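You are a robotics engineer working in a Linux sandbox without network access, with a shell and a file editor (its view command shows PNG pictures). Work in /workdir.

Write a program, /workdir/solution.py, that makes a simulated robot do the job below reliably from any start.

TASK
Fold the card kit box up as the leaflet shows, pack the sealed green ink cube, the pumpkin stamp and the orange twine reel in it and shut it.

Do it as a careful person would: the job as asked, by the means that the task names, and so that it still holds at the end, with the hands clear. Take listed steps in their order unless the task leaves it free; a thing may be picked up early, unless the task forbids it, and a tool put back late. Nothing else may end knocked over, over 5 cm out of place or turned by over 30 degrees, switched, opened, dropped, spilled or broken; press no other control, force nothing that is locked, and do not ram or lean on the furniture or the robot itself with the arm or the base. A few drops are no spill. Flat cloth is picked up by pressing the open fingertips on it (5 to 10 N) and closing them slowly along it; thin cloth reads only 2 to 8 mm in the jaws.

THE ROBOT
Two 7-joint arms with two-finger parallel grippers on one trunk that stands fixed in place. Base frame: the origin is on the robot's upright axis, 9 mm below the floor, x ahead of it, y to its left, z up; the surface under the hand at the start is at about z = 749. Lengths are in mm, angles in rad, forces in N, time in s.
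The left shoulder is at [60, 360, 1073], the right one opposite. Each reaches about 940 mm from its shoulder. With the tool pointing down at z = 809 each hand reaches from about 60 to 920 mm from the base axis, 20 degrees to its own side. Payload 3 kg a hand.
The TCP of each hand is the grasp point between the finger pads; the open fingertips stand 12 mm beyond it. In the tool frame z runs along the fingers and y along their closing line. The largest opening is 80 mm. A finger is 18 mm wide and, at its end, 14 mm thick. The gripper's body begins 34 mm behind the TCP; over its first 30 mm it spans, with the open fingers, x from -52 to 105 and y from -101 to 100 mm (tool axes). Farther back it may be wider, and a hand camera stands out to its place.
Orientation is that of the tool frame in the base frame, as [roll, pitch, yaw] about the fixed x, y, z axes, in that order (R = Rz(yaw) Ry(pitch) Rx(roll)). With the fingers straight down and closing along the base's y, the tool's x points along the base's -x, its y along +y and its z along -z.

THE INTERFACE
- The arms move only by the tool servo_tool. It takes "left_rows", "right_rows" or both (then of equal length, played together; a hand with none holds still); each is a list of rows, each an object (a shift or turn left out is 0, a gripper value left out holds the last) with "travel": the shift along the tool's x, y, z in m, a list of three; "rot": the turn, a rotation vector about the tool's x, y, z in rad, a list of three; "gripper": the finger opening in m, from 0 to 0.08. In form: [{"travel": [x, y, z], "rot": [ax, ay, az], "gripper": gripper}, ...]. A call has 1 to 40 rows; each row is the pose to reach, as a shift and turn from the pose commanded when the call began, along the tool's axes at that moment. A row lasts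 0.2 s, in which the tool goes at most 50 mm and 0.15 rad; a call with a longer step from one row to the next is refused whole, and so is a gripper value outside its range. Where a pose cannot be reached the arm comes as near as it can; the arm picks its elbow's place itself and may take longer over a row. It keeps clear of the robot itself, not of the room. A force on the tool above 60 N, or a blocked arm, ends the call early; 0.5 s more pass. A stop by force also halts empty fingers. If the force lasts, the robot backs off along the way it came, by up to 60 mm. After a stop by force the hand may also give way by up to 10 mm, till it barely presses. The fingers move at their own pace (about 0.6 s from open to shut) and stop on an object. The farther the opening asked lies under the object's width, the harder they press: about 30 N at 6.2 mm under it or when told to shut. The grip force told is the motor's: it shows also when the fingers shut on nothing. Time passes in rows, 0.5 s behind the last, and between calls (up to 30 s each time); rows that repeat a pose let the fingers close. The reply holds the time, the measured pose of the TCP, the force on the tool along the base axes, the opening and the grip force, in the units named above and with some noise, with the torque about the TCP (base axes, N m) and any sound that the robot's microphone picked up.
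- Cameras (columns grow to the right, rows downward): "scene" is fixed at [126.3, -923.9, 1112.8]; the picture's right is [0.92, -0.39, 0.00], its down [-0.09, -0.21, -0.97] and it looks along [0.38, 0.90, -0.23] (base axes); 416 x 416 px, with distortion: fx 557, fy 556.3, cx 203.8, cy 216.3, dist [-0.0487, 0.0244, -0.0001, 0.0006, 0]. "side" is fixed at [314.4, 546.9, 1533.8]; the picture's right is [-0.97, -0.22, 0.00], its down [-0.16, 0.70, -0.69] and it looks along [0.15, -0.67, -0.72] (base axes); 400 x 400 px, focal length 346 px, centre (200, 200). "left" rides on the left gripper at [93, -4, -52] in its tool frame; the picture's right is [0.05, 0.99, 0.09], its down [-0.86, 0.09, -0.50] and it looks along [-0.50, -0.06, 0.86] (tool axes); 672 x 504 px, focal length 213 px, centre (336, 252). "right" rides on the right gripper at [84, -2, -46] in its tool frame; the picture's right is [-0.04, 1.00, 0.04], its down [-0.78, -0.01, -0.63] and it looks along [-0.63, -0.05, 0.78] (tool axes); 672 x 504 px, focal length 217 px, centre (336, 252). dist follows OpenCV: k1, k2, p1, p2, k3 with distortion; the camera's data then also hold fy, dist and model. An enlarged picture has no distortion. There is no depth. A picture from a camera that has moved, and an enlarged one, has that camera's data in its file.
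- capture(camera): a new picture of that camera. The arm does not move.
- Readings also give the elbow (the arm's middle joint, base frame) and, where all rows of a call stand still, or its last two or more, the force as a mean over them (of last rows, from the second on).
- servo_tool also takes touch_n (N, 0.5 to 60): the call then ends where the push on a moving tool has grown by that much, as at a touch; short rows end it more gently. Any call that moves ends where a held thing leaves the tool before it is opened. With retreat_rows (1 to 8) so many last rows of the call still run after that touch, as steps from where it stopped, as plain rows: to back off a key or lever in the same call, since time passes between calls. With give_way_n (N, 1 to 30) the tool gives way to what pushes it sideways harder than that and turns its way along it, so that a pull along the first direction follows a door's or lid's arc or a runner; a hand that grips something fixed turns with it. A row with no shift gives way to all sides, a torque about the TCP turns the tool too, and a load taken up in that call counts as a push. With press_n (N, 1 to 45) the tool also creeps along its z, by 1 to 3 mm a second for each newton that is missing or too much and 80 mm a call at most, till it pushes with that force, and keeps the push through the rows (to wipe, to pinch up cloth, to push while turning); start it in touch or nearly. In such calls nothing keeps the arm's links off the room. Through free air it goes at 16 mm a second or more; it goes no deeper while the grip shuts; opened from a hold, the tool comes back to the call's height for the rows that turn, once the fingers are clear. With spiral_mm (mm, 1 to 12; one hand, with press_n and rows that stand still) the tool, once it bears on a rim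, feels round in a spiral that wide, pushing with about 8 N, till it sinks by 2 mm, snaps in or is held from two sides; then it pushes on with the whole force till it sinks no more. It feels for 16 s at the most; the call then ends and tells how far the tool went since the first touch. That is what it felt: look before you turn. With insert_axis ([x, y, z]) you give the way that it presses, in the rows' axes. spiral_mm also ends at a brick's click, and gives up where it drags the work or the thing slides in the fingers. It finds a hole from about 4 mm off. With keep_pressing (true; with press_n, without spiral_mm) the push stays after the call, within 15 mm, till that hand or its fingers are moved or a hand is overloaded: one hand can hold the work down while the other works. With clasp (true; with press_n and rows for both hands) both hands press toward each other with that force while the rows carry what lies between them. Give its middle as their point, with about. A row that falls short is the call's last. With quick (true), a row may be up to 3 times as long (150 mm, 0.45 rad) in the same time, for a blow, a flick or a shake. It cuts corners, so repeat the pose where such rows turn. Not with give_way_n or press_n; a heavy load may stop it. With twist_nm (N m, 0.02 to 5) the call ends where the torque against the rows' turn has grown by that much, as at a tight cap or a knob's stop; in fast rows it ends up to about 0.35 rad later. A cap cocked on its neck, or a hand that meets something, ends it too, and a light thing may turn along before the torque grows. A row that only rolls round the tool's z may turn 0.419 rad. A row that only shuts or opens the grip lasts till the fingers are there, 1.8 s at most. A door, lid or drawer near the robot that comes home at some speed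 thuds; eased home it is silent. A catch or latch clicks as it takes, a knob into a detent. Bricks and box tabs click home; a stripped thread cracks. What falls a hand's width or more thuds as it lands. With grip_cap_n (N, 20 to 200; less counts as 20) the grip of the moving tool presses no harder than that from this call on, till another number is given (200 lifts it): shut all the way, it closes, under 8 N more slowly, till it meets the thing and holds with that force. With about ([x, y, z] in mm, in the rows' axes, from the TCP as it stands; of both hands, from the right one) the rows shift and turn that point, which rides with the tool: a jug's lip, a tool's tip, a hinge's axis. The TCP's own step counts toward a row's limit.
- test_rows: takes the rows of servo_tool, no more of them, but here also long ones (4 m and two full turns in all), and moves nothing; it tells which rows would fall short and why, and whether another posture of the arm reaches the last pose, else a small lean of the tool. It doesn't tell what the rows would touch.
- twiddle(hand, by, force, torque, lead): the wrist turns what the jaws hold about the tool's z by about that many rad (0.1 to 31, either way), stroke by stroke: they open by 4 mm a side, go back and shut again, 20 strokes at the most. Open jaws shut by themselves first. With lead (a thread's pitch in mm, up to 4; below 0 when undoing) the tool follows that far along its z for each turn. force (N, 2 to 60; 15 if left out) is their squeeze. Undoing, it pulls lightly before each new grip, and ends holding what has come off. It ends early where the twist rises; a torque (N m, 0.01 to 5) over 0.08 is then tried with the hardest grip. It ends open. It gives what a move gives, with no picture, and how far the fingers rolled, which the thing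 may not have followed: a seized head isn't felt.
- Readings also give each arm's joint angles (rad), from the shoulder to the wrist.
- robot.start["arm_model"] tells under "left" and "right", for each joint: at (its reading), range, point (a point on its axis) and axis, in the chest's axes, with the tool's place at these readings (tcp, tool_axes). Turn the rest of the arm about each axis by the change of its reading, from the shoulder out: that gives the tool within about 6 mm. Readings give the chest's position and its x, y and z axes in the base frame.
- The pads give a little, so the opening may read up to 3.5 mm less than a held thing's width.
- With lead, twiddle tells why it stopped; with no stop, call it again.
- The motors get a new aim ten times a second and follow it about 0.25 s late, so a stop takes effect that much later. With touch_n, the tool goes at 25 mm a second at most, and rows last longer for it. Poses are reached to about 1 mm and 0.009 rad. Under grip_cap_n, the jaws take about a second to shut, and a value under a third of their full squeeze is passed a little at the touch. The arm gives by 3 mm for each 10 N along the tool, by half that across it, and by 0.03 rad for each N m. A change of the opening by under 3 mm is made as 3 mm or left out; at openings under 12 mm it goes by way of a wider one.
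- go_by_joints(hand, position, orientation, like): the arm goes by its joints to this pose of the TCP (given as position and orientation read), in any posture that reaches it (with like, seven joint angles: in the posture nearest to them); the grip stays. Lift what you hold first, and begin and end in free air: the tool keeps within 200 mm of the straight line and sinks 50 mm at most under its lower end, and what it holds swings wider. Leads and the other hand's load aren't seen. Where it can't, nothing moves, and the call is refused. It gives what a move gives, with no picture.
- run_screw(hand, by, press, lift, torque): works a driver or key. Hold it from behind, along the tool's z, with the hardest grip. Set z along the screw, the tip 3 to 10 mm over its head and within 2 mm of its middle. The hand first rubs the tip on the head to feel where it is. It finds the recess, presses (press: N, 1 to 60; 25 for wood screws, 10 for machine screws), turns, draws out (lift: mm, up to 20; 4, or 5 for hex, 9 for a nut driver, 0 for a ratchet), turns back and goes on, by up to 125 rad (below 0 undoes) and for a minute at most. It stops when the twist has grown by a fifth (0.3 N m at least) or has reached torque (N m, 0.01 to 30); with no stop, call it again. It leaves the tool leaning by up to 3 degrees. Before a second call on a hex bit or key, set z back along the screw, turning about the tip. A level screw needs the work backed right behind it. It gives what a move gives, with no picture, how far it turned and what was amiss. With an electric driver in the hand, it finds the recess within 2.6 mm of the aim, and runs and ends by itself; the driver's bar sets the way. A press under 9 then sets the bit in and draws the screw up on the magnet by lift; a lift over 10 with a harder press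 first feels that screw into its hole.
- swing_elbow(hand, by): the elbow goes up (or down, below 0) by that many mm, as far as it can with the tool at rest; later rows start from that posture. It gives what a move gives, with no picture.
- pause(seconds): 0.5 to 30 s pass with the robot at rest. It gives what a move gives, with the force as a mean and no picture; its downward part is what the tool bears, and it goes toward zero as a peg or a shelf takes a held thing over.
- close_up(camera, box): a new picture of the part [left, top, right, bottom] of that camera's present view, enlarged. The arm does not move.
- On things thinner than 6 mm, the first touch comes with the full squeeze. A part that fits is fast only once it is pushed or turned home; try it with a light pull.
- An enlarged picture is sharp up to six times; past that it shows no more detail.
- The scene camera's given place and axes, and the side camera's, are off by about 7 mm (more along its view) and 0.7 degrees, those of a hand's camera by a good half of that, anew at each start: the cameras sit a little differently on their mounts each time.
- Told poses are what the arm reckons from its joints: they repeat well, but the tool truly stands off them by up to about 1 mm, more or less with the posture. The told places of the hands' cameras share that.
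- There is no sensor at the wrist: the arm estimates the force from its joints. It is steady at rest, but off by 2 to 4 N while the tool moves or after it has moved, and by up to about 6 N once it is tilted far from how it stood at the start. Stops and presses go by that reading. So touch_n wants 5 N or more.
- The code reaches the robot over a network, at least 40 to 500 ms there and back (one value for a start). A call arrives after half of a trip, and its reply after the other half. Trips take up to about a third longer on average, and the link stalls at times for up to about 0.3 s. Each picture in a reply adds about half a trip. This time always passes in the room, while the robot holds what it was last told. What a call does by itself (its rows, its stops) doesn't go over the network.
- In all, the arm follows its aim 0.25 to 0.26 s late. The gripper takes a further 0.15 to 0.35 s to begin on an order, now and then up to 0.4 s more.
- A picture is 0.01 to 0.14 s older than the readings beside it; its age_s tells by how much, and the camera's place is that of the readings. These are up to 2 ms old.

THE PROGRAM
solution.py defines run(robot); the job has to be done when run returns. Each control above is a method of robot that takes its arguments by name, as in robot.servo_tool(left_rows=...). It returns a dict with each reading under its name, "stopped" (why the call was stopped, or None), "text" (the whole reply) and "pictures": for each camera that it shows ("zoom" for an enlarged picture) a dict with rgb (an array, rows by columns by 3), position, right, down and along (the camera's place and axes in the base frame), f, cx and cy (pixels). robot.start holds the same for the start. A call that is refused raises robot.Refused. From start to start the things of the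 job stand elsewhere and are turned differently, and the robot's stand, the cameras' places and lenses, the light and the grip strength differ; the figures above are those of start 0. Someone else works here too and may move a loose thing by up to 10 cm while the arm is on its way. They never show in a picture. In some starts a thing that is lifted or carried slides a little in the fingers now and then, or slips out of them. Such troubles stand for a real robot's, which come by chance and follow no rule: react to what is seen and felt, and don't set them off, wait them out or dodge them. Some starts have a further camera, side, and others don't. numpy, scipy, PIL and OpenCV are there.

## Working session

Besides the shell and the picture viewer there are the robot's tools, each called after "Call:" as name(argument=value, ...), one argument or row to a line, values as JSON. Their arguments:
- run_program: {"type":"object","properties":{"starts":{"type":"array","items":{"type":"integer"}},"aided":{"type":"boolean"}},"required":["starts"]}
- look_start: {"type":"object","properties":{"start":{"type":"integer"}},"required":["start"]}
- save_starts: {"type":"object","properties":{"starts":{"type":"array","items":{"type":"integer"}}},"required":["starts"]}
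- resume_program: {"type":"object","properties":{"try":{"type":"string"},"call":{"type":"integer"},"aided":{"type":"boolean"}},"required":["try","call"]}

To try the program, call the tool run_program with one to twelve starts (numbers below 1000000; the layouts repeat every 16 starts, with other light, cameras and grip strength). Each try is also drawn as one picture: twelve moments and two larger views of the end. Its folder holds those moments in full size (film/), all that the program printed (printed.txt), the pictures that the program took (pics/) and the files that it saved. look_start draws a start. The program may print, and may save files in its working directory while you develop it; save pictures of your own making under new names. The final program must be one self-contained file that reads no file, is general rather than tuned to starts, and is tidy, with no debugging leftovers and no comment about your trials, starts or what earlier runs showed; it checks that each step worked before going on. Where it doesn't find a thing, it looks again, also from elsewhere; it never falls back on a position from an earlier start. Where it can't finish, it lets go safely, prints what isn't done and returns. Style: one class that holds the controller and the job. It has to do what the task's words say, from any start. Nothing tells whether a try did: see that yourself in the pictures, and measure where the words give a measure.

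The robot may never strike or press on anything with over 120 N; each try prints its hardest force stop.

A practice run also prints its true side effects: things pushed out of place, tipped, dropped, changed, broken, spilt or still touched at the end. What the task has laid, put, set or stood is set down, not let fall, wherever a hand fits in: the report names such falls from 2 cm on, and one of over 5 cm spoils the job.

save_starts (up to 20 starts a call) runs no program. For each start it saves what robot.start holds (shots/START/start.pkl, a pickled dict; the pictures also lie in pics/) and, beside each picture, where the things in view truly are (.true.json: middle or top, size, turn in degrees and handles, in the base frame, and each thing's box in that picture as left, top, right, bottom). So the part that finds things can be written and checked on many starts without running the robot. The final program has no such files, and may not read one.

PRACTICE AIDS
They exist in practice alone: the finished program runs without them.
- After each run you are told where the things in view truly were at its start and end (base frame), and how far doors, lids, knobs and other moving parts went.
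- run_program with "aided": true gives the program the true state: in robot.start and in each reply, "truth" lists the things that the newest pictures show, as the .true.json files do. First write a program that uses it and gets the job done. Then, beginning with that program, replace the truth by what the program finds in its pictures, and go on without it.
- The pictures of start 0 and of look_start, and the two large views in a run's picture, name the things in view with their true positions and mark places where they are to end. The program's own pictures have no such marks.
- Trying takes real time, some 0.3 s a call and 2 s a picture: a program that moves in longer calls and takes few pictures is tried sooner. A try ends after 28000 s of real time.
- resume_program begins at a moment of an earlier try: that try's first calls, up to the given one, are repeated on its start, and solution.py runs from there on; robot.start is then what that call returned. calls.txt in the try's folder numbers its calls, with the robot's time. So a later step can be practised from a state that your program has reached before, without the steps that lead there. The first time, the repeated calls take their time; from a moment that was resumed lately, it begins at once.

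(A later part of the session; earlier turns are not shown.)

Call:
run_program(
  starts=[16,18,19,20,21,22,24,25,27,28,29,30],
  aided=true,
)

```text
start 16: the program ran to its end; ended at 20 s after 15 calls; force stops 0; side effects: none; picture: runs/067_start16/film.png
truly, at the start (base frame, mm): card kit box middle [541.0, -25.0, 750.0], turned 88.0 degrees; sealed green ink cube middle [331.0, -232.0, 762.0], turned -106.0 degrees; card kit box inside top [539.0, -25.0, 752.0], turned 88.0 degrees; pumpkin stamp middle [395.0, -218.0, 765.0], turned 114.0 degrees; orange twine reel middle [465.0, -275.0, 766.0], turned -67.0 degrees; kit goods tray middle [404.0, -236.0, 754.0], turned 66.0 degrees; card kit box right lid wing middle [372.0, 68.0, 750.0], turned to 0.0 degrees (shut 90.0, open 0.0); card kit box right back ear middle [458.0, 75.0, 750.0], turned to 0.0 degrees (shut 90.0, open 0.0); card kit box lid middle [372.0, -19.0, 750.0], turned to -0.0 degrees (shut 90.0, open 0.0); card kit box back wall middle [454.0, -22.0, 750.0], turned to -0.0 degrees (shut 90.0, open 0.0); card kit box left side middle [537.0, -122.0, 750.0], turned to 0.0 degrees (shut 90.0, open 0.0); card kit box left back ear middle [451.0, -119.0, 750.0], turned to 0.0 degrees (shut 90.0, open 0.0); card kit box lid flap middle [294.0, -16.0, 750.0], turned to 0.0 degrees (shut 90.0, open 0.0); card kit box right side middle [544.0, 72.0, 750.0], turned to 0.0 degrees (shut 90.0, open 0.0); card kit box left front ear middle [626.0, -126.0, 750.0], turned to -0.0 degrees (shut 90.0, open 0.0); card kit box left lid wing middle [366.0, -106.0, 750.0], turned to 0.0 degrees (shut 90.0, open 0.0)
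truly, at the end (base frame, mm): card kit box middle [541.0, -25.0, 750.0], turned 88.0 degrees; sealed green ink cube middle [331.0, -232.0, 762.0], turned -106.0 degrees; card kit box inside top [539.0, -25.0, 752.0], turned 88.0 degrees; pumpkin stamp middle [395.0, -218.0, 765.0], turned 114.0 degrees; orange twine reel middle [465.0, -275.0, 766.0], turned -67.0 degrees; kit goods tray middle [404.0, -236.0, 754.0], turned 66.0 degrees; card kit box left back ear middle [451.0, -119.0, 750.0], turned to 0.0 degrees (shut 90.0, open 0.0); card kit box left lid wing middle [366.0, -106.0, 750.0], turned to 0.0 degrees (shut 90.0, open 0.0); card kit box left side middle [537.0, -122.0, 750.0], turned to 0.0 degrees (shut 90.0, open 0.0); card kit box lid middle [372.0, -19.0, 750.0], turned to -0.0 degrees (shut 90.0, open 0.0); card kit box back wall middle [454.0, -22.0, 750.0], turned to -0.0 degrees (shut 90.0, open 0.0); card kit box lid flap middle [294.0, -16.0, 750.0], turned to 0.0 degrees (shut 90.0, open 0.0); card kit box left front ear middle [626.0, -126.0, 750.0], turned to -0.0 degrees (shut 90.0, open 0.0); card kit box front wall middle [628.0, -29.0, 750.0], turned to -0.0 degrees (shut 90.0, open 0.0); card kit box right lid wing middle [372.0, 68.0, 750.0], turned to 0.0 degrees (shut 90.0, open 0.0); card kit box right back ear middle [458.0, 75.0, 750.0], turned to 0.0 degrees (shut 90.0, open 0.0)
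truly, parts that move: card kit box right lid wing turns from 90 (shut) to 0 (open) degrees: 0 at the start, 0 to 0 on the way, 0 at the end; card kit box right back ear turns from 90 (shut) to 0 (open) degrees: 0 at the start, 0 to 0 on the way, 0 at the end; card kit box lid turns from 90 (shut) to 0 (open) degrees: -0 at the start, -0 to -0 on the way, -0 at the end; card kit box back wall turns from 90 (shut) to 0 (open) degrees: -0 at the start, -0 to -0 on the way, -0 at the end; card kit box left side turns from 90 (shut) to 0 (open) degrees: 0 at the start, 0 to 0 on the way, 0 at the end; card kit box left back ear turns from 90 (shut) to 0 (open) degrees: 0 at the start, 0 to 0 on the way, 0 at the end; card kit box lid flap turns from 90 (shut) to 0 (open) degrees: 0 at the start, 0 to 0 on the way, 0 at the end; card kit box right side turns from 90 (shut) to 0 (open) degrees: 0 at the start, 0 to 0 on the way, 0 at the end
3 look: | box[541, -25, 750],88,0

start 18: the program ran to its end; ended at 22 s after 15 calls; force stops 0; side effects: none; picture: runs/067_start18/film.png
truly, at the start (base frame, mm): card kit box middle [652.0, 197.0, 743.0], turned 97.0 degrees; sealed green ink cube middle [655.0, -103.0, 756.0], turned 58.0 degrees; card kit box inside top [651.0, 197.0, 744.0], turned 97.0 degrees; pumpkin stamp middle [566.0, -135.0, 757.0], turned -66.0 degrees; orange twine reel middle [509.0, -125.0, 758.0], turned -23.0 degrees; card kit box right back ear middle [554.0, 282.0, 743.0], turned to 0.0 degrees (shut 90.0, open 0.0); card kit box back wall middle [566.0, 186.0, 743.0], turned to -0.0 degrees (shut 90.0, open 0.0); card kit box right lid wing middle [471.0, 261.0, 743.0], turned to 0.0 degrees (shut 90.0, open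 0.0); card kit box lid middle [485.0, 175.0, 743.0], turned to -0.0 degrees (shut 90.0, open 0.0); card kit box right side middle [640.0, 293.0, 743.0], turned to 0.0 degrees (shut 90.0, open 0.0); card kit box left back ear middle [579.0, 90.0, 743.0], turned to 0.0 degrees (shut 90.0, open 0.0); card kit box lid flap middle [408.0, 165.0, 743.0], turned to 0.0 degrees (shut 90.0, open 0.0); card kit box left lid wing middle [493.0, 88.0, 743.0], turned to 0.0 degrees (shut 90.0, open 0.0); card kit box left side middle [665.0, 100.0, 743.0], turned to 0.0 degrees (shut 90.0, open 0.0); card kit box right front ear middle [728.0, 304.0, 743.0], turned to -0.0 degrees (shut 90.0, open 0.0); card kit box front wall middle [739.0, 208.0, 743.0], turned to -0.0 degrees (shut 90.0, open 0.0)
truly, at the end (base frame, mm): card kit box middle [652.0, 197.0, 743.0], turned 97.0 degrees; sealed green ink cube middle [655.0, -103.0, 756.0], turned 58.0 degrees; card kit box inside top [651.0, 197.0, 744.0], turned 97.0 degrees; pumpkin stamp middle [566.0, -135.0, 757.0], turned -66.0 degrees; orange twine reel middle [509.0, -125.0, 758.0], turned -23.0 degrees; kit goods tray middle [588.0, -132.0, 747.0], turned -81.0 degrees; card kit box left back ear middle [579.0, 90.0, 743.0], turned to 0.0 degrees (shut 90.0, open 0.0); card kit box left lid wing middle [493.0, 88.0, 743.0], turned to 0.0 degrees (shut 90.0, open 0.0); card kit box left side middle [665.0, 100.0, 743.0], turned to 0.0 degrees (shut 90.0, open 0.0); card kit box right lid wing middle [471.0, 261.0, 743.0], turned to 0.0 degrees (shut 90.0, open 0.0); card kit box left front ear middle [753.0, 112.0, 743.0], turned to -0.0 degrees (shut 90.0, open 0.0); card kit box right back ear middle [554.0, 282.0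, 743.0], turned to 0.0 degrees (shut 90.0, open 0.0); card kit box back wall middle [566.0, 186.0, 743.0], turned to -0.0 degrees (shut 90.0, open 0.0); card kit box lid middle [485.0, 175.0, 743.0], turned to -0.0 degrees (shut 90.0, open 0.0); card kit box right side middle [640.0, 293.0, 743.0], turned to 0.0 degrees (shut 90.0, open 0.0); card kit box lid flap middle [408.0, 165.0, 743.0], turned to 0.0 degrees (shut 90.0, open 0.0)
truly, parts that move: card kit box right back ear turns from 90 (shut) to 0 (open) degrees: 0 at the start, 0 to 0 on the way, 0 at the end; card kit box back wall turns from 90 (shut) to 0 (open) degrees: -0 at the start, -0 to -0 on the way, -0 at the end; card kit box right lid wing turns from 90 (shut) to 0 (open) degrees: 0 at the start, 0 to 0 on the way, 0 at the end; card kit box lid turns from 90 (shut) to 0 (open) degrees: -0 at the start, -0 to -0 on the way, -0 at the end; card kit box right side turns from 90 (shut) to 0 (open) degrees: 0 at the start, 0 to 0 on the way, 0 at the end; card kit box left back ear turns from 90 (shut) to 0 (open) degrees: 0 at the start, 0 to 0 on the way, 0 at the end; card kit box lid flap turns from 90 (shut) to 0 (open) degrees: 0 at the start, 0 to 0 on the way, 0 at the end; card kit box left lid wing turns from 90 (shut) to 0 (open) degrees: 0 at the start, 0 to 0 on the way, 0 at the end
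3 look: | box[652, 197, 743],97,0

start 19: the program ran to its end; ended at 23 s after 15 calls; force stops 0; side effects: none; picture: runs/067_start19/film.png
truly, at the start (base frame, mm): card kit box middle [573.0, 139.0, 733.0], turned 60.0 degrees; sealed green ink cube middle [562.0, -179.0, 745.0], turned -72.0 degrees; card kit box inside top [572.0, 140.0, 734.0], turned 60.0 degrees; pumpkin stamp middle [481.0, -129.0, 747.0], turned -140.0 degrees; orange twine reel middle [384.0, -132.0, 748.0], turned 42.0 degrees; card kit box right side middle [622.0, 223.0, 733.0], turned to 0.0 degrees (shut 90.0, open 0.0); card kit box right back ear middle [548.0, 267.0, 733.0], turned to 0.0 degrees (shut 90.0, open 0.0); kit goods tray middle [482.0, -148.0, 737.0], turned -96.0 degrees; card kit box back wall middle [498.0, 184.0, 733.0], turned to -0.0 degrees (shut 90.0, open 0.0); card kit box right front ear middle [699.0, 178.0, 733.0], turned to -0.0 degrees (shut 90.0, open 0.0); card kit box front wall middle [648.0, 95.0, 733.0], turned to -0.0 degrees (shut 90.0, open 0.0); card kit box right lid wing middle [469.0, 302.0, 733.0], turned to 0.0 degrees (shut 90.0, open 0.0); card kit box wall top middle [669.0, 83.0, 733.0], turned to -0.0 degrees (shut 90.0, open 0.0); card kit box lid middle [427.0, 225.0, 733.0], turned to -0.0 degrees (shut 90.0, open 0.0); card kit box inner wall middle [689.0, 71.0, 733.0], turned to 0.0 degrees (shut 90.0, open 0.0); card kit box left side middle [524.0, 56.0, 733.0], turned to 0.0 degrees (shut 90.0, open 0.0)
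truly, at the end (base frame, mm): card kit box middle [573.0, 139.0, 733.0], turned 60.0 degrees; sealed green ink cube middle [562.0, -179.0, 745.0], turned -72.0 degrees; card kit box inside top [572.0, 140.0, 734.0], turned 60.0 degrees; pumpkin stamp middle [481.0, -129.0, 747.0], turned -140.0 degrees; orange twine reel middle [384.0, -132.0, 748.0], turned 42.0 degrees; kit goods tray middle [482.0, -148.0, 737.0], turned -96.0 degrees; card kit box left front ear middle [600.0, 11.0, 733.0], turned to -0.0 degrees (shut 90.0, open 0.0); card kit box left side middle [524.0, 56.0, 733.0], turned to 0.0 degrees (shut 90.0, open 0.0); card kit box left back ear middle [449.0, 100.0, 733.0], turned to 0.0 degrees (shut 90.0, open 0.0); card kit box right lid wing middle [469.0, 302.0, 733.0], turned to 0.0 degrees (shut 90.0, open 0.0); card kit box front wall middle [648.0, 95.0, 733.0], turned to -0.0 degrees (shut 90.0, open 0.0); card kit box wall top middle [669.0, 83.0, 733.0], turned to -0.0 degrees (shut 90.0, open 0.0); card kit box inner wall middle [689.0, 71.0, 733.0], turned to 0.0 degrees (shut 90.0, open 0.0); card kit box lid flap middle [360.0, 264.0, 733.0], turned to 0.0 degrees (shut 90.0, open 0.0); card kit box right back ear middle [548.0, 267.0, 733.0], turned to 0.0 degrees (shut 90.0, open 0.0); card kit box left lid wing middle [381.0, 151.0, 733.0], turned to 0.0 degrees (shut 90.0, open 0.0)
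truly, parts that move: card kit box right side turns from 90 (shut) to 0 (open) degrees: 0 at the start, 0 to 0 on the way, 0 at the end; card kit box right back ear turns from 90 (shut) to 0 (open) degrees: 0 at the start, 0 to 0 on the way, 0 at the end; card kit box back wall turns from 90 (shut) to 0 (open) degrees: -0 at the start, -0 to -0 on the way, -0 at the end; card kit box right front ear turns from 90 (shut) to 0 (open) degrees: -0 at the start, -0 to -0 on the way, -0 at the end; card kit box front wall turns from 90 (shut) to 0 (open) degrees: -0 at the start, -0 to -0 on the way, -0 at the end; card kit box right lid wing turns from 90 (shut) to 0 (open) degrees: 0 at the start, 0 to 0 on the way, 0 at the end; card kit box wall top turns from 90 (shut) to 0 (open) degrees: -0 at the start, -0 to -0 on the way, -0 at the end; card kit box lid turns from 90 (shut) to 0 (open) degrees: -0 at the start, -0 to -0 on the way, -0 at the end
3 look: | box[573, 139, 733],60,0

start 20: the program ran to its end; ended at 21 s after 15 calls; force stops 0; side effects: none; picture: runs/067_start20/film.png
truly, at the start (base frame, mm): card kit box middle [537.0, 111.0, 732.0], turned 101.0 degrees; sealed green ink cube middle [485.0, -103.0, 746.0], turned -83.0 degrees; card kit box inside top [535.0, 110.0, 733.0], turned 101.0 degrees; pumpkin stamp middle [493.0, -178.0, 746.0], turned -174.0 degrees; orange twine reel middle [526.0, -267.0, 747.0], turned -63.0 degrees; card kit box back wall middle [452.0, 94.0, 732.0], turned to -0.0 degrees (shut 90.0, open 0.0); card kit box left side middle [556.0, 16.0, 732.0], turned to 0.0 degrees (shut 90.0, open 0.0); card kit box front wall middle [623.0, 128.0, 732.0], turned to -0.0 degrees (shut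 90.0, open 0.0); card kit box right side middle [518.0, 206.0, 732.0], turned to 0.0 degrees (shut 90.0, open 0.0); card kit box wall top middle [646.0, 133.0, 732.0], turned to -0.0 degrees (shut 90.0, open 0.0); card kit box left back ear middle [471.0, -1.0, 732.0], turned to 0.0 degrees (shut 90.0, open 0.0); card kit box left front ear middle [643.0, 33.0, 732.0], turned to -0.0 degrees (shut 90.0, open 0.0); card kit box right back ear middle [433.0, 189.0, 732.0], turned to 0.0 degrees (shut 90.0, open 0.0); card kit box inner wall middle [669.0, 137.0, 732.0], turned to -0.0 degrees (shut 90.0, open 0.0); card kit box right front ear middle [605.0, 223.0, 732.0], turned to -0.0 degrees (shut 90.0, open 0.0); card kit box lid middle [371.0, 78.0, 732.0], turned to -0.0 degrees (shut 90.0, open 0.0)
truly, at the end (base frame, mm): card kit box middle [537.0, 111.0, 732.0], turned 101.0 degrees; sealed green ink cube middle [485.0, -103.0, 746.0], turned -83.0 degrees; card kit box inside top [535.0, 110.0, 733.0], turned 101.0 degrees; pumpkin stamp middle [493.0, -178.0, 746.0], turned -174.0 degrees; orange twine reel middle [526.0, -267.0, 747.0], turned -63.0 degrees; kit goods tray middle [502.0, -188.0, 736.0], turned 13.0 degrees; card kit box left back ear middle [471.0, -1.0, 732.0], turned to 0.0 degrees (shut 90.0, open 0.0); card kit box left side middle [556.0, 16.0, 732.0], turned to 0.0 degrees (shut 90.0, open 0.0); card kit box left lid wing middle [386.0, -8.0, 732.0], turned to 0.0 degrees (shut 90.0, open 0.0); card kit box left front ear middle [643.0, 33.0, 732.0], turned to -0.0 degrees (shut 90.0, open 0.0); pumpkin cutout middle [623.0, -263.0, 541.0], turned -80.0 degrees; card kit box back wall middle [452.0, 94.0, 732.0], turned to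 -0.0 degrees (shut 90.0, open 0.0); card kit box lid middle [371.0, 78.0, 732.0], turned to -0.0 degrees (shut 90.0, open 0.0); green release board middle [688.0, -209.0, 530.0], turned -80.0 degrees; card kit box lid flap middle [295.0, 63.0, 732.0], turned to -0.0 degrees (shut 90.0, open 0.0); card kit box front wall middle [623.0, 128.0, 732.0], turned to -0.0 degrees (shut 90.0, open 0.0)
truly, parts that move: card kit box back wall turns from 90 (shut) to 0 (open) degrees: -0 at the start, -0 to -0 on the way, -0 at the end; card kit box left side turns from 90 (shut) to 0 (open) degrees: 0 at the start, 0 to 0 on the way, 0 at the end; card kit box front wall turns from 90 (shut) to 0 (open) degrees: -0 at the start, -0 to -0 on the way, -0 at the end; card kit box right side turns from 90 (shut) to 0 (open) degrees: 0 at the start, 0 to 0 on the way, 0 at the end; card kit box wall top turns from 90 (shut) to 0 (open) degrees: -0 at the start, -0 to -0 on the way, -0 at the end; card kit box left back ear turns from 90 (shut) to 0 (open) degrees: 0 at the start, 0 to 0 on the way, 0 at the end; card kit box left front ear turns from 90 (shut) to 0 (open) degrees: -0 at the start, -0 to -0 on the way, -0 at the end; card kit box right back ear turns from 90 (shut) to 0 (open) degrees: 0 at the start, 0 to 0 on the way, 0 at the end
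3 look: | box[537, 111, 732],101,0

start 21: the program ran to its end; ended at 22 s after 15 calls; force stops 0; side effects: none; picture: runs/067_start21/film.png
truly, at the start (base frame, mm): card kit box middle [417.0, 222.0, 749.0], turned -45.0 degrees; sealed green ink cube middle [459.0, -82.0, 762.0], turned 81.0 degrees; card kit box inside top [418.0, 223.0, 751.0], turned -45.0 degrees; pumpkin stamp middle [539.0, -85.0, 764.0], turned -140.0 degrees; orange twine reel middle [580.0, -126.0, 766.0], turned 133.0 degrees; card kit box right lid wing middle [600.0, 282.0, 749.0], turned to 0.0 degrees (shut 90.0, open 0.0); card kit box right back ear middle [547.0, 215.0, 749.0], turned to 0.0 degrees (shut 90.0, open 0.0); kit goods tray middle [525.0, -100.0, 753.0], turned 53.0 degrees; card kit box lid middle [536.0, 342.0, 749.0], turned to -0.0 degrees (shut 90.0, open 0.0); card kit box back wall middle [478.0, 284.0, 749.0], turned to -0.0 degrees (shut 90.0, open 0.0); card kit box lid flap middle [591.0, 397.0, 749.0], turned to 0.0 degrees (shut 90.0, open 0.0); card kit box right side middle [486.0, 153.0, 749.0], turned to 0.0 degrees (shut 90.0, open 0.0); card kit box left lid wing middle [476.0, 405.0, 749.0], turned to 0.0 degrees (shut 90.0, open 0.0); card kit box left back ear middle [409.0, 351.0, 749.0], turned to 0.0 degrees (shut 90.0, open 0.0); card kit box left side middle [348.0, 290.0, 749.0], turned to 0.0 degrees (shut 90.0, open 0.0); card kit box right front ear middle [423.0, 90.0, 749.0], turned to -0.0 degrees (shut 90.0, open 0.0)
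truly, at the end (base frame, mm): card kit box middle [417.0, 222.0, 749.0], turned -45.0 degrees; sealed green ink cube middle [459.0, -82.0, 762.0], turned 81.0 degrees; card kit box inside top [418.0, 223.0, 751.0], turned -45.0 degrees; pumpkin stamp middle [539.0, -85.0, 764.0], turned -140.0 degrees; orange twine reel middle [580.0, -126.0, 766.0], turned 133.0 degrees; kit goods tray middle [525.0, -100.0, 753.0], turned 53.0 degrees; card kit box right front ear middle [423.0, 90.0, 749.0], turned to -0.0 degrees (shut 90.0, open 0.0); card kit box left lid wing middle [476.0, 405.0, 749.0], turned to 0.0 degrees (shut 90.0, open 0.0); card kit box left back ear middle [409.0, 351.0, 749.0], turned to 0.0 degrees (shut 90.0, open 0.0); card kit box right side middle [486.0, 153.0, 749.0], turned to 0.0 degrees (shut 90.0, open 0.0); card kit box lid middle [536.0, 342.0, 749.0], turned to -0.0 degrees (shut 90.0, open 0.0); card kit box back wall middle [478.0, 284.0, 749.0], turned to -0.0 degrees (shut 90.0, open 0.0); card kit box lid flap middle [591.0, 397.0, 749.0], turned to 0.0 degrees (shut 90.0, open 0.0); card kit box left side middle [348.0, 290.0, 749.0], turned to 0.0 degrees (shut 90.0, open 0.0); card kit box inner wall middle [322.0, 126.0, 749.0], turned to 0.0 degrees (shut 90.0, open 0.0); card kit box wall top middle [339.0, 143.0, 749.0], turned to -0.0 degrees (shut 90.0, open 0.0)
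truly, parts that move: card kit box right lid wing turns from 90 (shut) to 0 (open) degrees: 0 at the start, 0 to 0 on the way, 0 at the end; card kit box right back ear turns from 90 (shut) to 0 (open) degrees: 0 at the start, 0 to 0 on the way, 0 at the end; card kit box lid turns from 90 (shut) to 0 (open) degrees: -0 at the start, -0 to -0 on the way, -0 at the end; card kit box back wall turns from 90 (shut) to 0 (open) degrees: -0 at the start, -0 to -0 on the way, -0 at the end; card kit box lid flap turns from 90 (shut) to 0 (open) degrees: 0 at the start, 0 to 0 on the way, 0 at the end; card kit box right side turns from 90 (shut) to 0 (open) degrees: 0 at the start, 0 to 0 on the way, 0 at the end; card kit box left lid wing turns from 90 (shut) to 0 (open) degrees: 0 at the start, 0 to 0 on the way, 0 at the end; card kit box left back ear turns from 90 (shut) to 0 (open) degrees: 0 at the start, 0 to 0 on the way, 0 at the end
3 look: | box[417, 222, 749],-45,0

start 22: the program ran to its end; ended at 21 s after 15 calls; force stops 0; side effects: none; picture: runs/067_start22/film.png
truly, at the start (base frame, mm): card kit box middle [590.0, 144.0, 737.0], turned 73.0 degrees; sealed green ink cube middle [547.0, -152.0, 749.0], turned 78.0 degrees; card kit box inside top [589.0, 144.0, 738.0], turned 73.0 degrees; pumpkin stamp middle [629.0, -154.0, 751.0], turned 32.0 degrees; orange twine reel middle [705.0, -152.0, 752.0], turned 168.0 degrees; card kit box right side middle [619.0, 237.0, 737.0], turned to 0.0 degrees (shut 90.0, open 0.0); card kit box right back ear middle [536.0, 262.0, 737.0], turned to 0.0 degrees (shut 90.0, open 0.0); kit goods tray middle [638.0, -133.0, 740.0], turned 85.0 degrees; card kit box right front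 ear middle [704.0, 210.0, 737.0], turned to -0.0 degrees (shut 90.0, open 0.0); card kit box back wall middle [507.0, 170.0, 737.0], turned to -0.0 degrees (shut 90.0, open 0.0); card kit box front wall middle [674.0, 118.0, 737.0], turned to -0.0 degrees (shut 90.0, open 0.0); card kit box right lid wing middle [452.0, 278.0, 737.0], turned to 0.0 degrees (shut 90.0, open 0.0); card kit box wall top middle [697.0, 111.0, 737.0], turned to -0.0 degrees (shut 90.0, open 0.0); card kit box inner wall middle [719.0, 104.0, 737.0], turned to 0.0 degrees (shut 90.0, open 0.0); card kit box lid middle [429.0, 194.0, 737.0], turned to -0.0 degrees (shut 90.0, open 0.0); card kit box left side middle [562.0, 51.0, 737.0], turned to 0.0 degrees (shut 90.0, open 0.0)
truly, at the end (base frame, mm): card kit box middle [590.0, 144.0, 737.0], turned 73.0 degrees; sealed green ink cube middle [547.0, -152.0, 749.0], turned 78.0 degrees; card kit box inside top [589.0, 144.0, 738.0], turned 73.0 degrees; pumpkin stamp middle [629.0, -154.0, 751.0], turned 32.0 degrees; orange twine reel middle [705.0, -152.0, 752.0], turned 168.0 degrees; kit goods tray middle [638.0, -133.0, 740.0], turned 85.0 degrees; card kit box left front ear middle [647.0, 25.0, 737.0], turned to -0.0 degrees (shut 90.0, open 0.0); card kit box left side middle [562.0, 51.0, 737.0], turned to 0.0 degrees (shut 90.0, open 0.0); card kit box inner wall middle [719.0, 104.0, 737.0], turned to 0.0 degrees (shut 90.0, open 0.0); card kit box wall top middle [697.0, 111.0, 737.0], turned to -0.0 degrees (shut 90.0, open 0.0); card kit box front wall middle [674.0, 118.0, 737.0], turned to -0.0 degrees (shut 90.0, open 0.0); card kit box left back ear middle [479.0, 77.0, 737.0], turned to 0.0 degrees (shut 90.0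, open 0.0); green release board middle [731.0, -187.0, 535.0], turned -95.0 degrees; card kit box right lid wing middle [452.0, 278.0, 737.0], turned to 0.0 degrees (shut 90.0, open 0.0); card kit box right back ear middle [536.0, 262.0, 737.0], turned to 0.0 degrees (shut 90.0, open 0.0); bat cutout middle [811.0, -235.0, 547.0], turned -95.0 degrees
truly, parts that move: card kit box right side turns from 90 (shut) to 0 (open) degrees: 0 at the start, 0 to 0 on the way, 0 at the end; card kit box right back ear turns from 90 (shut) to 0 (open) degrees: 0 at the start, 0 to 0 on the way, 0 at the end; card kit box right front ear turns from 90 (shut) to 0 (open) degrees: -0 at the start, -0 to -0 on the way, -0 at the end; card kit box back wall turns from 90 (shut) to 0 (open) degrees: -0 at the start, -0 to -0 on the way, -0 at the end; card kit box front wall turns from 90 (shut) to 0 (open) degrees: -0 at the start, -0 to -0 on the way, -0 at the end; card kit box right lid wing turns from 90 (shut) to 0 (open) degrees: 0 at the start, 0 to 0 on the way, 0 at the end; card kit box wall top turns from 90 (shut) to 0 (open) degrees: -0 at the start, -0 to -0 on the way, -0 at the end; card kit box inner wall turns from 90 (shut) to 0 (open) degrees: 0 at the start, 0 to 0 on the way, 0 at the end
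3 look: | box[590, 144, 737],73,0

start 24: the program ran to its end; ended at 22 s after 15 calls; force stops 0; side effects: none; picture: runs/067_start24/film.png
truly, at the start (base frame, mm): card kit box middle [489.0, 222.0, 734.0], turned 147.0 degrees; sealed green ink cube middle [346.0, -113.0, 748.0], turned 110.0 degrees; card kit box inside top [488.0, 221.0, 735.0], turned 147.0 degrees; pumpkin stamp middle [431.0, -100.0, 749.0], turned 163.0 degrees; orange twine reel middle [527.0, -76.0, 750.0], turned 121.0 degrees; card kit box wall top middle [549.0, 315.0, 734.0], turned to -0.0 degrees (shut 90.0, open 0.0); card kit box front wall middle [536.0, 295.0, 734.0], turned to -0.0 degrees (shut 90.0, open 0.0); card kit box inner wall middle [562.0, 335.0, 734.0], turned to 0.0 degrees (shut 90.0, open 0.0); card kit box left front ear middle [618.0, 244.0, 734.0], turned to -0.0 degrees (shut 90.0, open 0.0); card kit box left side middle [570.0, 169.0, 734.0], turned to 0.0 degrees (shut 90.0, open 0.0); card kit box right front ear middle [456.0, 349.0, 734.0], turned to -0.0 degrees (shut 90.0, open 0.0); kit box leaflet middle [840.0, 238.0, 865.0], turned -101.0 degrees; card kit box right side middle [407.0, 275.0, 734.0], turned to 0.0 degrees (shut 90.0, open 0.0); card kit box back wall middle [441.0, 149.0, 734.0], turned to -0.0 degrees (shut 90.0, open 0.0); kit goods tray middle [442.0, -103.0, 738.0], turned -77.0 degrees; card kit box left back ear middle [523.0, 97.0, 734.0], turned to 0.0 degrees (shut 90.0, open 0.0)
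truly, at the end (base frame, mm): card kit box middle [489.0, 222.0, 734.0], turned 147.0 degrees; sealed green ink cube middle [346.0, -113.0, 748.0], turned 110.0 degrees; card kit box inside top [488.0, 221.0, 735.0], turned 147.0 degrees; pumpkin stamp middle [431.0, -100.0, 749.0], turned 163.0 degrees; orange twine reel middle [527.0, -76.0, 750.0], turned 121.0 degrees; kit goods tray middle [442.0, -103.0, 738.0], turned -77.0 degrees; card kit box left lid wing middle [469.0, 30.0, 734.0], turned to 0.0 degrees (shut 90.0, open 0.0); card kit box lid flap middle [355.0, 15.0, 734.0], turned to 0.0 degrees (shut 90.0, open 0.0); card kit box lid middle [397.0, 80.0, 734.0], turned to -0.0 degrees (shut 90.0, open 0.0); card kit box left back ear middle [523.0, 97.0, 734.0], turned to 0.0 degrees (shut 90.0, open 0.0); card kit box back wall middle [441.0, 149.0, 734.0], turned to -0.0 degrees (shut 90.0, open 0.0); card kit box right lid wing middle [322.0, 125.0, 734.0], turned to 0.0 degrees (shut 90.0, open 0.0); card kit box right front ear middle [456.0, 349.0, 734.0], turned to -0.0 degrees (shut 90.0, open 0.0); card kit box inner wall middle [562.0, 335.0, 734.0], turned to 0.0 degrees (shut 90.0, open 0.0); card kit box wall top middle [549.0, 315.0, 734.0], turned to -0.0 degrees (shut 90.0, open 0.0); green release board middle [576.0, -77.0, 532.0], turned -91.0 degrees
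truly, parts that move: card kit box wall top turns from 90 (shut) to 0 (open) degrees: -0 at the start, -0 to -0 on the way, -0 at the end; card kit box front wall turns from 90 (shut) to 0 (open) degrees: -0 at the start, -0 to -0 on the way, -0 at the end; card kit box inner wall turns from 90 (shut) to 0 (open) degrees: 0 at the start, 0 to 0 on the way, 0 at the end; card kit box left front ear turns from 90 (shut) to 0 (open) degrees: -0 at the start, -0 to -0 on the way, -0 at the end; card kit box left side turns from 90 (shut) to 0 (open) degrees: 0 at the start, 0 to 0 on the way, 0 at the end; card kit box right front ear turns from 90 (shut) to 0 (open) degrees: -0 at the start, -0 to -0 on the way, -0 at the end; card kit box right side turns from 90 (shut) to 0 (open) degrees: 0 at the start, 0 to 0 on the way, 0 at the end; card kit box back wall turns from 90 (shut) to 0 (open) degrees: -0 at the start, -0 to -0 on the way, -0 at the end
3 look: | box[489, 222, 734],147,0

start 25: the program ran to its end; ended at 23 s after 15 calls; force stops 0; side effects: none; picture: runs/067_start25/film.png
truly, at the start (base frame, mm): card kit box middle [621.0, 130.0, 736.0], turned -90.0 degrees; sealed green ink cube middle [604.0, -118.0, 748.0], turned -161.0 degrees; card kit box inside top [623.0, 130.0, 737.0], turned -90.0 degrees; pumpkin stamp middle [670.0, -144.0, 750.0], turned 156.0 degrees; orange twine reel middle [737.0, -171.0, 751.0], turned -106.0 degrees; card kit box left front ear middle [533.0, 228.0, 736.0], turned to -0.0 degrees (shut 90.0, open 0.0); card kit box front wall middle [534.0, 131.0, 736.0], turned to -0.0 degrees (shut 90.0, open 0.0); card kit box wall top middle [510.0, 131.0, 736.0], turned to -0.0 degrees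 (shut 90.0, open 0.0); card kit box inner wall middle [486.0, 131.0, 736.0], turned to 0.0 degrees (shut 90.0, open 0.0); card kit box left side middle [622.0, 227.0, 736.0], turned to 0.0 degrees (shut 90.0, open 0.0); card kit box right front ear middle [532.0, 34.0, 736.0], turned to -0.0 degrees (shut 90.0, open 0.0); card kit box right side middle [620.0, 33.0, 736.0], turned to 0.0 degrees (shut 90.0, open 0.0); card kit box left back ear middle [708.0, 227.0, 736.0], turned to 0.0 degrees (shut 90.0, open 0.0); card kit box back wall middle [708.0, 130.0, 736.0], turned to -0.0 degrees (shut 90.0, open 0.0); card kit box right back ear middle [707.0, 33.0, 736.0], turned to 0.0 degrees (shut 90.0, open 0.0); card kit box left lid wing middle [793.0, 216.0, 736.0], turned to 0.0 degrees (shut 90.0, open 0.0)
truly, at the end (base frame, mm): card kit box middle [621.0, 130.0, 736.0], turned -90.0 degrees; sealed green ink cube middle [604.0, -118.0, 748.0], turned -161.0 degrees; card kit box inside top [623.0, 130.0, 737.0], turned -90.0 degrees; pumpkin stamp middle [670.0, -144.0, 750.0], turned 156.0 degrees; orange twine reel middle [737.0, -171.0, 751.0], turned -106.0 degrees; kit goods tray middle [661.0, -153.0, 740.0], turned 73.0 degrees; card kit box right side middle [620.0, 33.0, 736.0], turned to 0.0 degrees (shut 90.0, open 0.0); card kit box right back ear middle [707.0, 33.0, 736.0], turned to 0.0 degrees (shut 90.0, open 0.0); card kit box right front ear middle [532.0, 34.0, 736.0], turned to -0.0 degrees (shut 90.0, open 0.0); card kit box right lid wing middle [792.0, 42.0, 736.0], turned to 0.0 degrees (shut 90.0, open 0.0); green release board middle [758.0, -168.0, 534.0], turned -88.0 degrees; card kit box back wall middle [708.0, 130.0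, 736.0], turned to -0.0 degrees (shut 90.0, open 0.0); card kit box lid middle [790.0, 129.0, 736.0], turned to -0.0 degrees (shut 90.0, open 0.0); card kit box front wall middle [534.0, 131.0, 736.0], turned to -0.0 degrees (shut 90.0, open 0.0); card kit box wall top middle [510.0, 131.0, 736.0], turned to -0.0 degrees (shut 90.0, open 0.0); card kit box left front ear middle [533.0, 228.0, 736.0], turned to -0.0 degrees (shut 90.0, open 0.0)
truly, parts that move: card kit box left front ear turns from 90 (shut) to 0 (open) degrees: -0 at the start, -0 to -0 on the way, -0 at the end; card kit box front wall turns from 90 (shut) to 0 (open) degrees: -0 at the start, -0 to -0 on the way, -0 at the end; card kit box wall top turns from 90 (shut) to 0 (open) degrees: -0 at the start, -0 to -0 on the way, -0 at the end; card kit box inner wall turns from 90 (shut) to 0 (open) degrees: 0 at the start, 0 to 0 on the way, 0 at the end; card kit box left side turns from 90 (shut) to 0 (open) degrees: 0 at the start, 0 to 0 on the way, 0 at the end; card kit box right front ear turns from 90 (shut) to 0 (open) degrees: -0 at the start, -0 to -0 on the way, -0 at the end; card kit box right side turns from 90 (shut) to 0 (open) degrees: 0 at the start, 0 to 0 on the way, 0 at the end; card kit box left back ear turns from 90 (shut) to 0 (open) degrees: 0 at the start, 0 to 0 on the way, 0 at the end
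3 look: | box[621, 130, 736],-90,0

start 27: the program ran to its end; ended at 19 s after 15 calls; force stops 0; side effects: none; picture: runs/067_start27/film.png
truly, at the start (base frame, mm): card kit box middle [459.0, 304.0, 747.0], turned 37.0 degrees; sealed green ink cube middle [571.0, -87.0, 759.0], turned -88.0 degrees; card kit box inside top [458.0, 305.0, 748.0], turned 37.0 degrees; pumpkin stamp middle [568.0, 7.0, 761.0], turned 43.0 degrees; orange twine reel middle [512.0, 78.0, 761.0], turned 34.0 degrees; kit goods tray middle [559.0, -2.0, 751.0], turned -162.0 degrees; card kit box right back ear middle [484.0, 432.0, 747.0], turned to 0.0 degrees (shut 90.0, open 0.0); card kit box right lid wing middle [424.0, 494.0, 747.0], turned to 0.0 degrees (shut 90.0, open 0.0); card kit box left front ear middle [436.0, 175.0, 747.0], turned to -0.0 degrees (shut 90.0, open 0.0); card kit box right side middle [537.0, 363.0, 747.0], turned to 0.0 degrees (shut 90.0, open 0.0); card kit box back wall middle [406.0, 373.0, 747.0], turned to -0.0 degrees (shut 90.0, open 0.0); card kit box lid middle [356.0, 439.0, 747.0], turned to -0.0 degrees (shut 90.0, open 0.0); card kit box inner wall middle [541.0, 197.0, 747.0], turned to 0.0 degrees (shut 90.0, open 0.0); card kit box wall top middle [527.0, 216.0, 747.0], turned to -0.0 degrees (shut 90.0, open 0.0); card kit box lid flap middle [309.0, 500.0, 747.0], turned to 0.0 degrees (shut 90.0, open 0.0); card kit box front wall middle [512.0, 235.0, 747.0], turned to -0.0 degrees (shut 90.0, open 0.0)
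truly, at the end (base frame, mm): card kit box middle [459.0, 304.0, 747.0], turned 37.0 degrees; sealed green ink cube middle [571.0, -87.0, 759.0], turned -88.0 degrees; card kit box inside top [458.0, 305.0, 748.0], turned 37.0 degrees; pumpkin stamp middle [568.0, 7.0, 761.0], turned 43.0 degrees; orange twine reel middle [512.0, 78.0, 761.0], turned 34.0 degrees; kit goods tray middle [559.0, -2.0, 751.0], turned -162.0 degrees; card kit box inner wall middle [541.0, 197.0, 747.0], turned to 0.0 degrees (shut 90.0, open 0.0); card kit box left front ear middle [436.0, 175.0, 747.0], turned to -0.0 degrees (shut 90.0, open 0.0); card kit box wall top middle [527.0, 216.0, 747.0], turned to -0.0 degrees (shut 90.0, open 0.0); card kit box front wall middle [512.0, 235.0, 747.0], turned to -0.0 degrees (shut 90.0, open 0.0); card kit box right back ear middle [484.0, 432.0, 747.0], turned to 0.0 degrees (shut 90.0, open 0.0); card kit box back wall middle [406.0, 373.0, 747.0], turned to -0.0 degrees (shut 90.0, open 0.0); card kit box right lid wing middle [424.0, 494.0, 747.0], turned to 0.0 degrees (shut 90.0, open 0.0); card kit box lid middle [356.0, 439.0, 747.0], turned to -0.0 degrees (shut 90.0, open 0.0); card kit box right side middle [537.0, 363.0, 747.0], turned to 0.0 degrees (shut 90.0, open 0.0); green release board middle [644.0, -5.0, 545.0], turned -87.0 degrees
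truly, parts that move: card kit box right back ear turns from 90 (shut) to 0 (open) degrees: 0 at the start, 0 to 0 on the way, 0 at the end; card kit box right lid wing turns from 90 (shut) to 0 (open) degrees: 0 at the start, 0 to 0 on the way, 0 at the end; card kit box left front ear turns from 90 (shut) to 0 (open) degrees: -0 at the start, -0 to -0 on the way, -0 at the end; card kit box right side turns from 90 (shut) to 0 (open) degrees: 0 at the start, 0 to 0 on the way, 0 at the end; card kit box back wall turns from 90 (shut) to 0 (open) degrees: -0 at the start, -0 to -0 on the way, -0 at the end; card kit box lid turns from 90 (shut) to 0 (open) degrees: -0 at the start, -0 to -0 on the way, -0 at the end; card kit box inner wall turns from 90 (shut) to 0 (open) degrees: 0 at the start, 0 to 0 on the way, 0 at the end; card kit box wall top turns from 90 (shut) to 0 (open) degrees: -0 at the start, -0 to -0 on the way, -0 at the end
3 look: | box[459, 304, 747],37,0

start 28: the program ran to its end; ended at 22 s after 15 calls; force stops 0; side effects: none; picture: runs/067_start28/film.png
truly, at the start (base frame, mm): card kit box middle [564.0, 126.0, 745.0], turned -39.0 degrees; sealed green ink cube middle [609.0, -121.0, 758.0], turned 119.0 degrees; card kit box inside top [565.0, 127.0, 747.0], turned -39.0 degrees; pumpkin stamp middle [561.0, -209.0, 760.0], turned 137.0 degrees; orange twine reel middle [514.0, -264.0, 760.0], turned -36.0 degrees; kit goods tray middle [567.0, -196.0, 749.0], turned -24.0 degrees; card kit box back wall middle [619.0, 194.0, 745.0], turned to -0.0 degrees (shut 90.0, open 0.0); card kit box right back ear middle [694.0, 133.0, 745.0], turned to 0.0 degrees (shut 90.0, open 0.0); card kit box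 lid middle [670.0, 258.0, 745.0], turned to -0.0 degrees (shut 90.0, open 0.0); card kit box right side middle [640.0, 65.0, 745.0], turned to 0.0 degrees (shut 90.0, open 0.0); card kit box right lid wing middle [740.0, 206.0, 745.0], turned to 0.0 degrees (shut 90.0, open 0.0); card kit box left back ear middle [542.0, 254.0, 745.0], turned to 0.0 degrees (shut 90.0, open 0.0); card kit box left side middle [488.0, 186.0, 745.0], turned to 0.0 degrees (shut 90.0, open 0.0); card kit box left lid wing middle [603.0, 315.0, 745.0], turned to 0.0 degrees (shut 90.0, open 0.0); card kit box front wall middle [510.0, 58.0, 745.0], turned to -0.0 degrees (shut 90.0, open 0.0); card kit box lid flap middle [718.0, 319.0, 745.0], turned to 0.0 degrees (shut 90.0, open 0.0)
truly, at the end (base frame, mm): card kit box middle [564.0, 126.0, 745.0], turned -39.0 degrees; sealed green ink cube middle [609.0, -121.0, 758.0], turned 119.0 degrees; card kit box inside top [565.0, 127.0, 747.0], turned -39.0 degrees; pumpkin stamp middle [561.0, -209.0, 760.0], turned 137.0 degrees; orange twine reel middle [514.0, -264.0, 760.0], turned -36.0 degrees; kit goods tray middle [567.0, -196.0, 749.0], turned -24.0 degrees; card kit box right front ear middle [585.0, -4.0, 745.0], turned to -0.0 degrees (shut 90.0, open 0.0); card kit box inner wall middle [480.0, 20.0, 745.0], turned to 0.0 degrees (shut 90.0, open 0.0); card kit box wall top middle [495.0, 39.0, 745.0], turned to -0.0 degrees (shut 90.0, open 0.0); card kit box front wall middle [510.0, 58.0, 745.0], turned to -0.0 degrees (shut 90.0, open 0.0); card kit box right side middle [640.0, 65.0, 745.0], turned to 0.0 degrees (shut 90.0, open 0.0); tombstone cutout middle [711.0, -242.0, 556.0], turned -92.0 degrees; green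 release board middle [712.0, -200.0, 543.0], turned -92.0 degrees; card kit box left lid wing middle [603.0, 315.0, 745.0], turned to 0.0 degrees (shut 90.0, open 0.0); card kit box left back ear middle [542.0, 254.0, 745.0], turned to 0.0 degrees (shut 90.0, open 0.0); card kit box left side middle [488.0, 186.0, 745.0], turned to 0.0 degrees (shut 90.0, open 0.0)
truly, parts that move: card kit box back wall turns from 90 (shut) to 0 (open) degrees: -0 at the start, -0 to -0 on the way, -0 at the end; card kit box right back ear turns from 90 (shut) to 0 (open) degrees: 0 at the start, 0 to 0 on the way, 0 at the end; card kit box lid turns from 90 (shut) to 0 (open) degrees: -0 at the start, -0 to -0 on the way, -0 at the end; card kit box right side turns from 90 (shut) to 0 (open) degrees: 0 at the start, 0 to 0 on the way, 0 at the end; card kit box right lid wing turns from 90 (shut) to 0 (open) degrees: 0 at the start, 0 to 0 on the way, 0 at the end; card kit box left back ear turns from 90 (shut) to 0 (open) degrees: 0 at the start, 0 to 0 on the way, 0 at the end; card kit box left side turns from 90 (shut) to 0 (open) degrees: 0 at the start, 0 to 0 on the way, 0 at the end; card kit box left lid wing turns from 90 (shut) to 0 (open) degrees: 0 at the start, 0 to 0 on the way, 0 at the end
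3 look: | box[564, 126, 745],-39,0

start 29: the program ran to its end; ended at 19 s after 15 calls; force stops 0; side effects: none; picture: runs/067_start29/film.png
truly, at the start (base frame, mm): card kit box middle [575.0, 30.0, 737.0], turned -63.0 degrees; sealed green ink cube middle [702.0, -214.0, 750.0], turned -37.0 degrees; card kit box inside top [577.0, 31.0, 739.0], turned -63.0 degrees; pumpkin stamp middle [661.0, -258.0, 752.0], turned -4.0 degrees; orange twine reel middle [586.0, -296.0, 752.0], turned -136.0 degrees; card kit box left side middle [531.0, 117.0, 737.0], turned to 0.0 degrees (shut 90.0, open 0.0); card kit box left back ear middle [608.0, 156.0, 737.0], turned to 0.0 degrees (shut 90.0, open 0.0); card kit box left front ear middle [452.0, 76.0, 737.0], turned to -0.0 degrees (shut 90.0, open 0.0); card kit box back wall middle [653.0, 71.0, 737.0], turned to -0.0 degrees (shut 90.0, open 0.0); card kit box front wall middle [498.0, -10.0, 737.0], turned to -0.0 degrees (shut 90.0, open 0.0); card kit box left lid wing middle [688.0, 187.0, 737.0], turned to 0.0 degrees (shut 90.0, open 0.0); card kit box wall top middle [476.0, -21.0, 737.0], turned to -0.0 degrees (shut 90.0, open 0.0); kit goods tray middle [658.0, -267.0, 741.0], turned -54.0 degrees; card kit box inner wall middle [456.0, -31.0, 737.0], turned to 0.0 degrees (shut 90.0, open 0.0); card kit box lid middle [726.0, 108.0, 737.0], turned to -0.0 degrees (shut 90.0, open 0.0); card kit box right front ear middle [541.0, -96.0, 737.0], turned to -0.0 degrees (shut 90.0, open 0.0)
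truly, at the end (base frame, mm): card kit box middle [575.0, 30.0, 737.0], turned -63.0 degrees; sealed green ink cube middle [702.0, -214.0, 750.0], turned -37.0 degrees; card kit box inside top [577.0, 31.0, 739.0], turned -63.0 degrees; pumpkin stamp middle [661.0, -258.0, 752.0], turned -4.0 degrees; orange twine reel middle [586.0, -296.0, 752.0], turned -136.0 degrees; kit goods tray middle [658.0, -267.0, 741.0], turned -54.0 degrees; card kit box right front ear middle [541.0, -96.0, 737.0], turned to -0.0 degrees (shut 90.0, open 0.0); card kit box right side middle [620.0, -56.0, 737.0], turned to 0.0 degrees (shut 90.0, open 0.0); card kit box right back ear middle [697.0, -16.0, 737.0], turned to 0.0 degrees (shut 90.0, open 0.0); card kit box front wall middle [498.0, -10.0, 737.0], turned to -0.0 degrees (shut 90.0, open 0.0); card kit box wall top middle [476.0, -21.0, 737.0], turned to -0.0 degrees (shut 90.0, open 0.0); card kit box inner wall middle [456.0, -31.0, 737.0], turned to 0.0 degrees (shut 90.0, open 0.0); card kit box right lid wing middle [768.0, 32.0, 737.0], turned to 0.0 degrees (shut 90.0, open 0.0); card kit box back wall middle [653.0, 71.0, 737.0], turned to -0.0 degrees (shut 90.0, open 0.0); kit box leaflet middle [958.0, -66.0, 868.0], turned -109.0 degrees; card kit box lid middle [726.0, 108.0, 737.0], turned to -0.0 degrees (shut 90.0, open 0.0)
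truly, parts that move: card kit box left side turns from 90 (shut) to 0 (open) degrees: 0 at the start, 0 to 0 on the way, 0 at the end; card kit box left back ear turns from 90 (shut) to 0 (open) degrees: 0 at the start, 0 to 0 on the way, 0 at the end; card kit box left front ear turns from 90 (shut) to 0 (open) degrees: -0 at the start, -0 to -0 on the way, -0 at the end; card kit box back wall turns from 90 (shut) to 0 (open) degrees: -0 at the start, -0 to -0 on the way, -0 at the end; card kit box front wall turns from 90 (shut) to 0 (open) degrees: -0 at the start, -0 to -0 on the way, -0 at the end; card kit box left lid wing turns from 90 (shut) to 0 (open) degrees: 0 at the start, 0 to 0 on the way, 0 at the end; card kit box wall top turns from 90 (shut) to 0 (open) degrees: -0 at the start, -0 to -0 on the way, -0 at the end; card kit box inner wall turns from 90 (shut) to 0 (open) degrees: 0 at the start, 0 to 0 on the way, 0 at the end
3 look: | box[575, 30, 737],-63,0

start 30: the program ran to its end; ended at 21 s after 15 calls; force stops 0; side effects: none; picture: runs/067_start30/film.png
truly, at the start (base frame, mm): card kit box middle [498.0, 215.0, 743.0], turned -70.0 degrees; sealed green ink cube middle [488.0, -161.0, 756.0], turned -31.0 degrees; card kit box inside top [499.0, 216.0, 744.0], turned -70.0 degrees; pumpkin stamp middle [438.0, -97.0, 758.0], turned -159.0 degrees; orange twine reel middle [410.0, -28.0, 759.0], turned -68.0 degrees; card kit box left back ear middle [545.0, 336.0, 743.0], turned to 0.0 degrees (shut 90.0, open 0.0); card kit box back wall middle [580.0, 245.0, 743.0], turned to -0.0 degrees (shut 90.0, open 0.0); card kit box left side middle [464.0, 306.0, 743.0], turned to 0.0 degrees (shut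 90.0, open 0.0); card kit box left lid wing middle [629.0, 356.0, 743.0], turned to 0.0 degrees (shut 90.0, open 0.0); card kit box lid middle [657.0, 274.0, 743.0], turned to -0.0 degrees (shut 90.0, open 0.0); kit goods tray middle [447.0, -108.0, 747.0], turned -146.0 degrees; card kit box right back ear middle [613.0, 154.0, 743.0], turned to 0.0 degrees (shut 90.0, open 0.0); card kit box right lid wing middle [689.0, 193.0, 743.0], turned to 0.0 degrees (shut 90.0, open 0.0); card kit box right side middle [532.0, 124.0, 743.0], turned to 0.0 degrees (shut 90.0, open 0.0); card kit box left front ear middle [381.0, 275.0, 743.0], turned to -0.0 degrees (shut 90.0, open 0.0); card kit box front wall middle [416.0, 185.0, 743.0], turned to -0.0 degrees (shut 90.0, open 0.0)
truly, at the end (base frame, mm): card kit box middle [498.0, 215.0, 743.0], turned -70.0 degrees; sealed green ink cube middle [488.0, -161.0, 756.0], turned -31.0 degrees; card kit box inside top [499.0, 216.0, 744.0], turned -70.0 degrees; pumpkin stamp middle [438.0, -97.0, 758.0], turned -159.0 degrees; orange twine reel middle [410.0, -28.0, 759.0], turned -68.0 degrees; kit goods tray middle [447.0, -108.0, 747.0], turned -146.0 degrees; card kit box right front ear middle [448.0, 93.0, 743.0], turned to -0.0 degrees (shut 90.0, open 0.0); card kit box right side middle [532.0, 124.0, 743.0], turned to 0.0 degrees (shut 90.0, open 0.0); card kit box left side middle [464.0, 306.0, 743.0], turned to 0.0 degrees (shut 90.0, open 0.0); card kit box left back ear middle [545.0, 336.0, 743.0], turned to 0.0 degrees (shut 90.0, open 0.0); card kit box inner wall middle [372.0, 168.0, 743.0], turned to 0.0 degrees (shut 90.0, open 0.0); card kit box wall top middle [394.0, 176.0, 743.0], turned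 to -0.0 degrees (shut 90.0, open 0.0); card kit box front wall middle [416.0, 185.0, 743.0], turned to -0.0 degrees (shut 90.0, open 0.0); card kit box left front ear middle [381.0, 275.0, 743.0], turned to -0.0 degrees (shut 90.0, open 0.0); card kit box right back ear middle [613.0, 154.0, 743.0], turned to 0.0 degrees (shut 90.0, open 0.0); card kit box left lid wing middle [629.0, 356.0, 743.0], turned to 0.0 degrees (shut 90.0, open 0.0)
truly, parts that move: card kit box left back ear turns from 90 (shut) to 0 (open) degrees: 0 at the start, 0 to 0 on the way, 0 at the end; card kit box back wall turns from 90 (shut) to 0 (open) degrees: -0 at the start, -0 to -0 on the way, -0 at the end; card kit box left side turns from 90 (shut) to 0 (open) degrees: 0 at the start, 0 to 0 on the way, 0 at the end; card kit box left lid wing turns from 90 (shut) to 0 (open) degrees: 0 at the start, 0 to 0 on the way, 0 at the end; card kit box lid turns from 90 (shut) to 0 (open) degrees: -0 at the start, -0 to -0 on the way, -0 at the end; card kit box right back ear turns from 90 (shut) to 0 (open) degrees: 0 at the start, 0 to 0 on the way, 0 at the end; card kit box right lid wing turns from 90 (shut) to 0 (open) degrees: 0 at the start, 0 to 0 on the way, 0 at the end; card kit box right side turns from 90 (shut) to 0 (open) degrees: 0 at the start, 0 to 0 on the way, 0 at the end
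3 look: | box[498, 215, 743],-70,0
```

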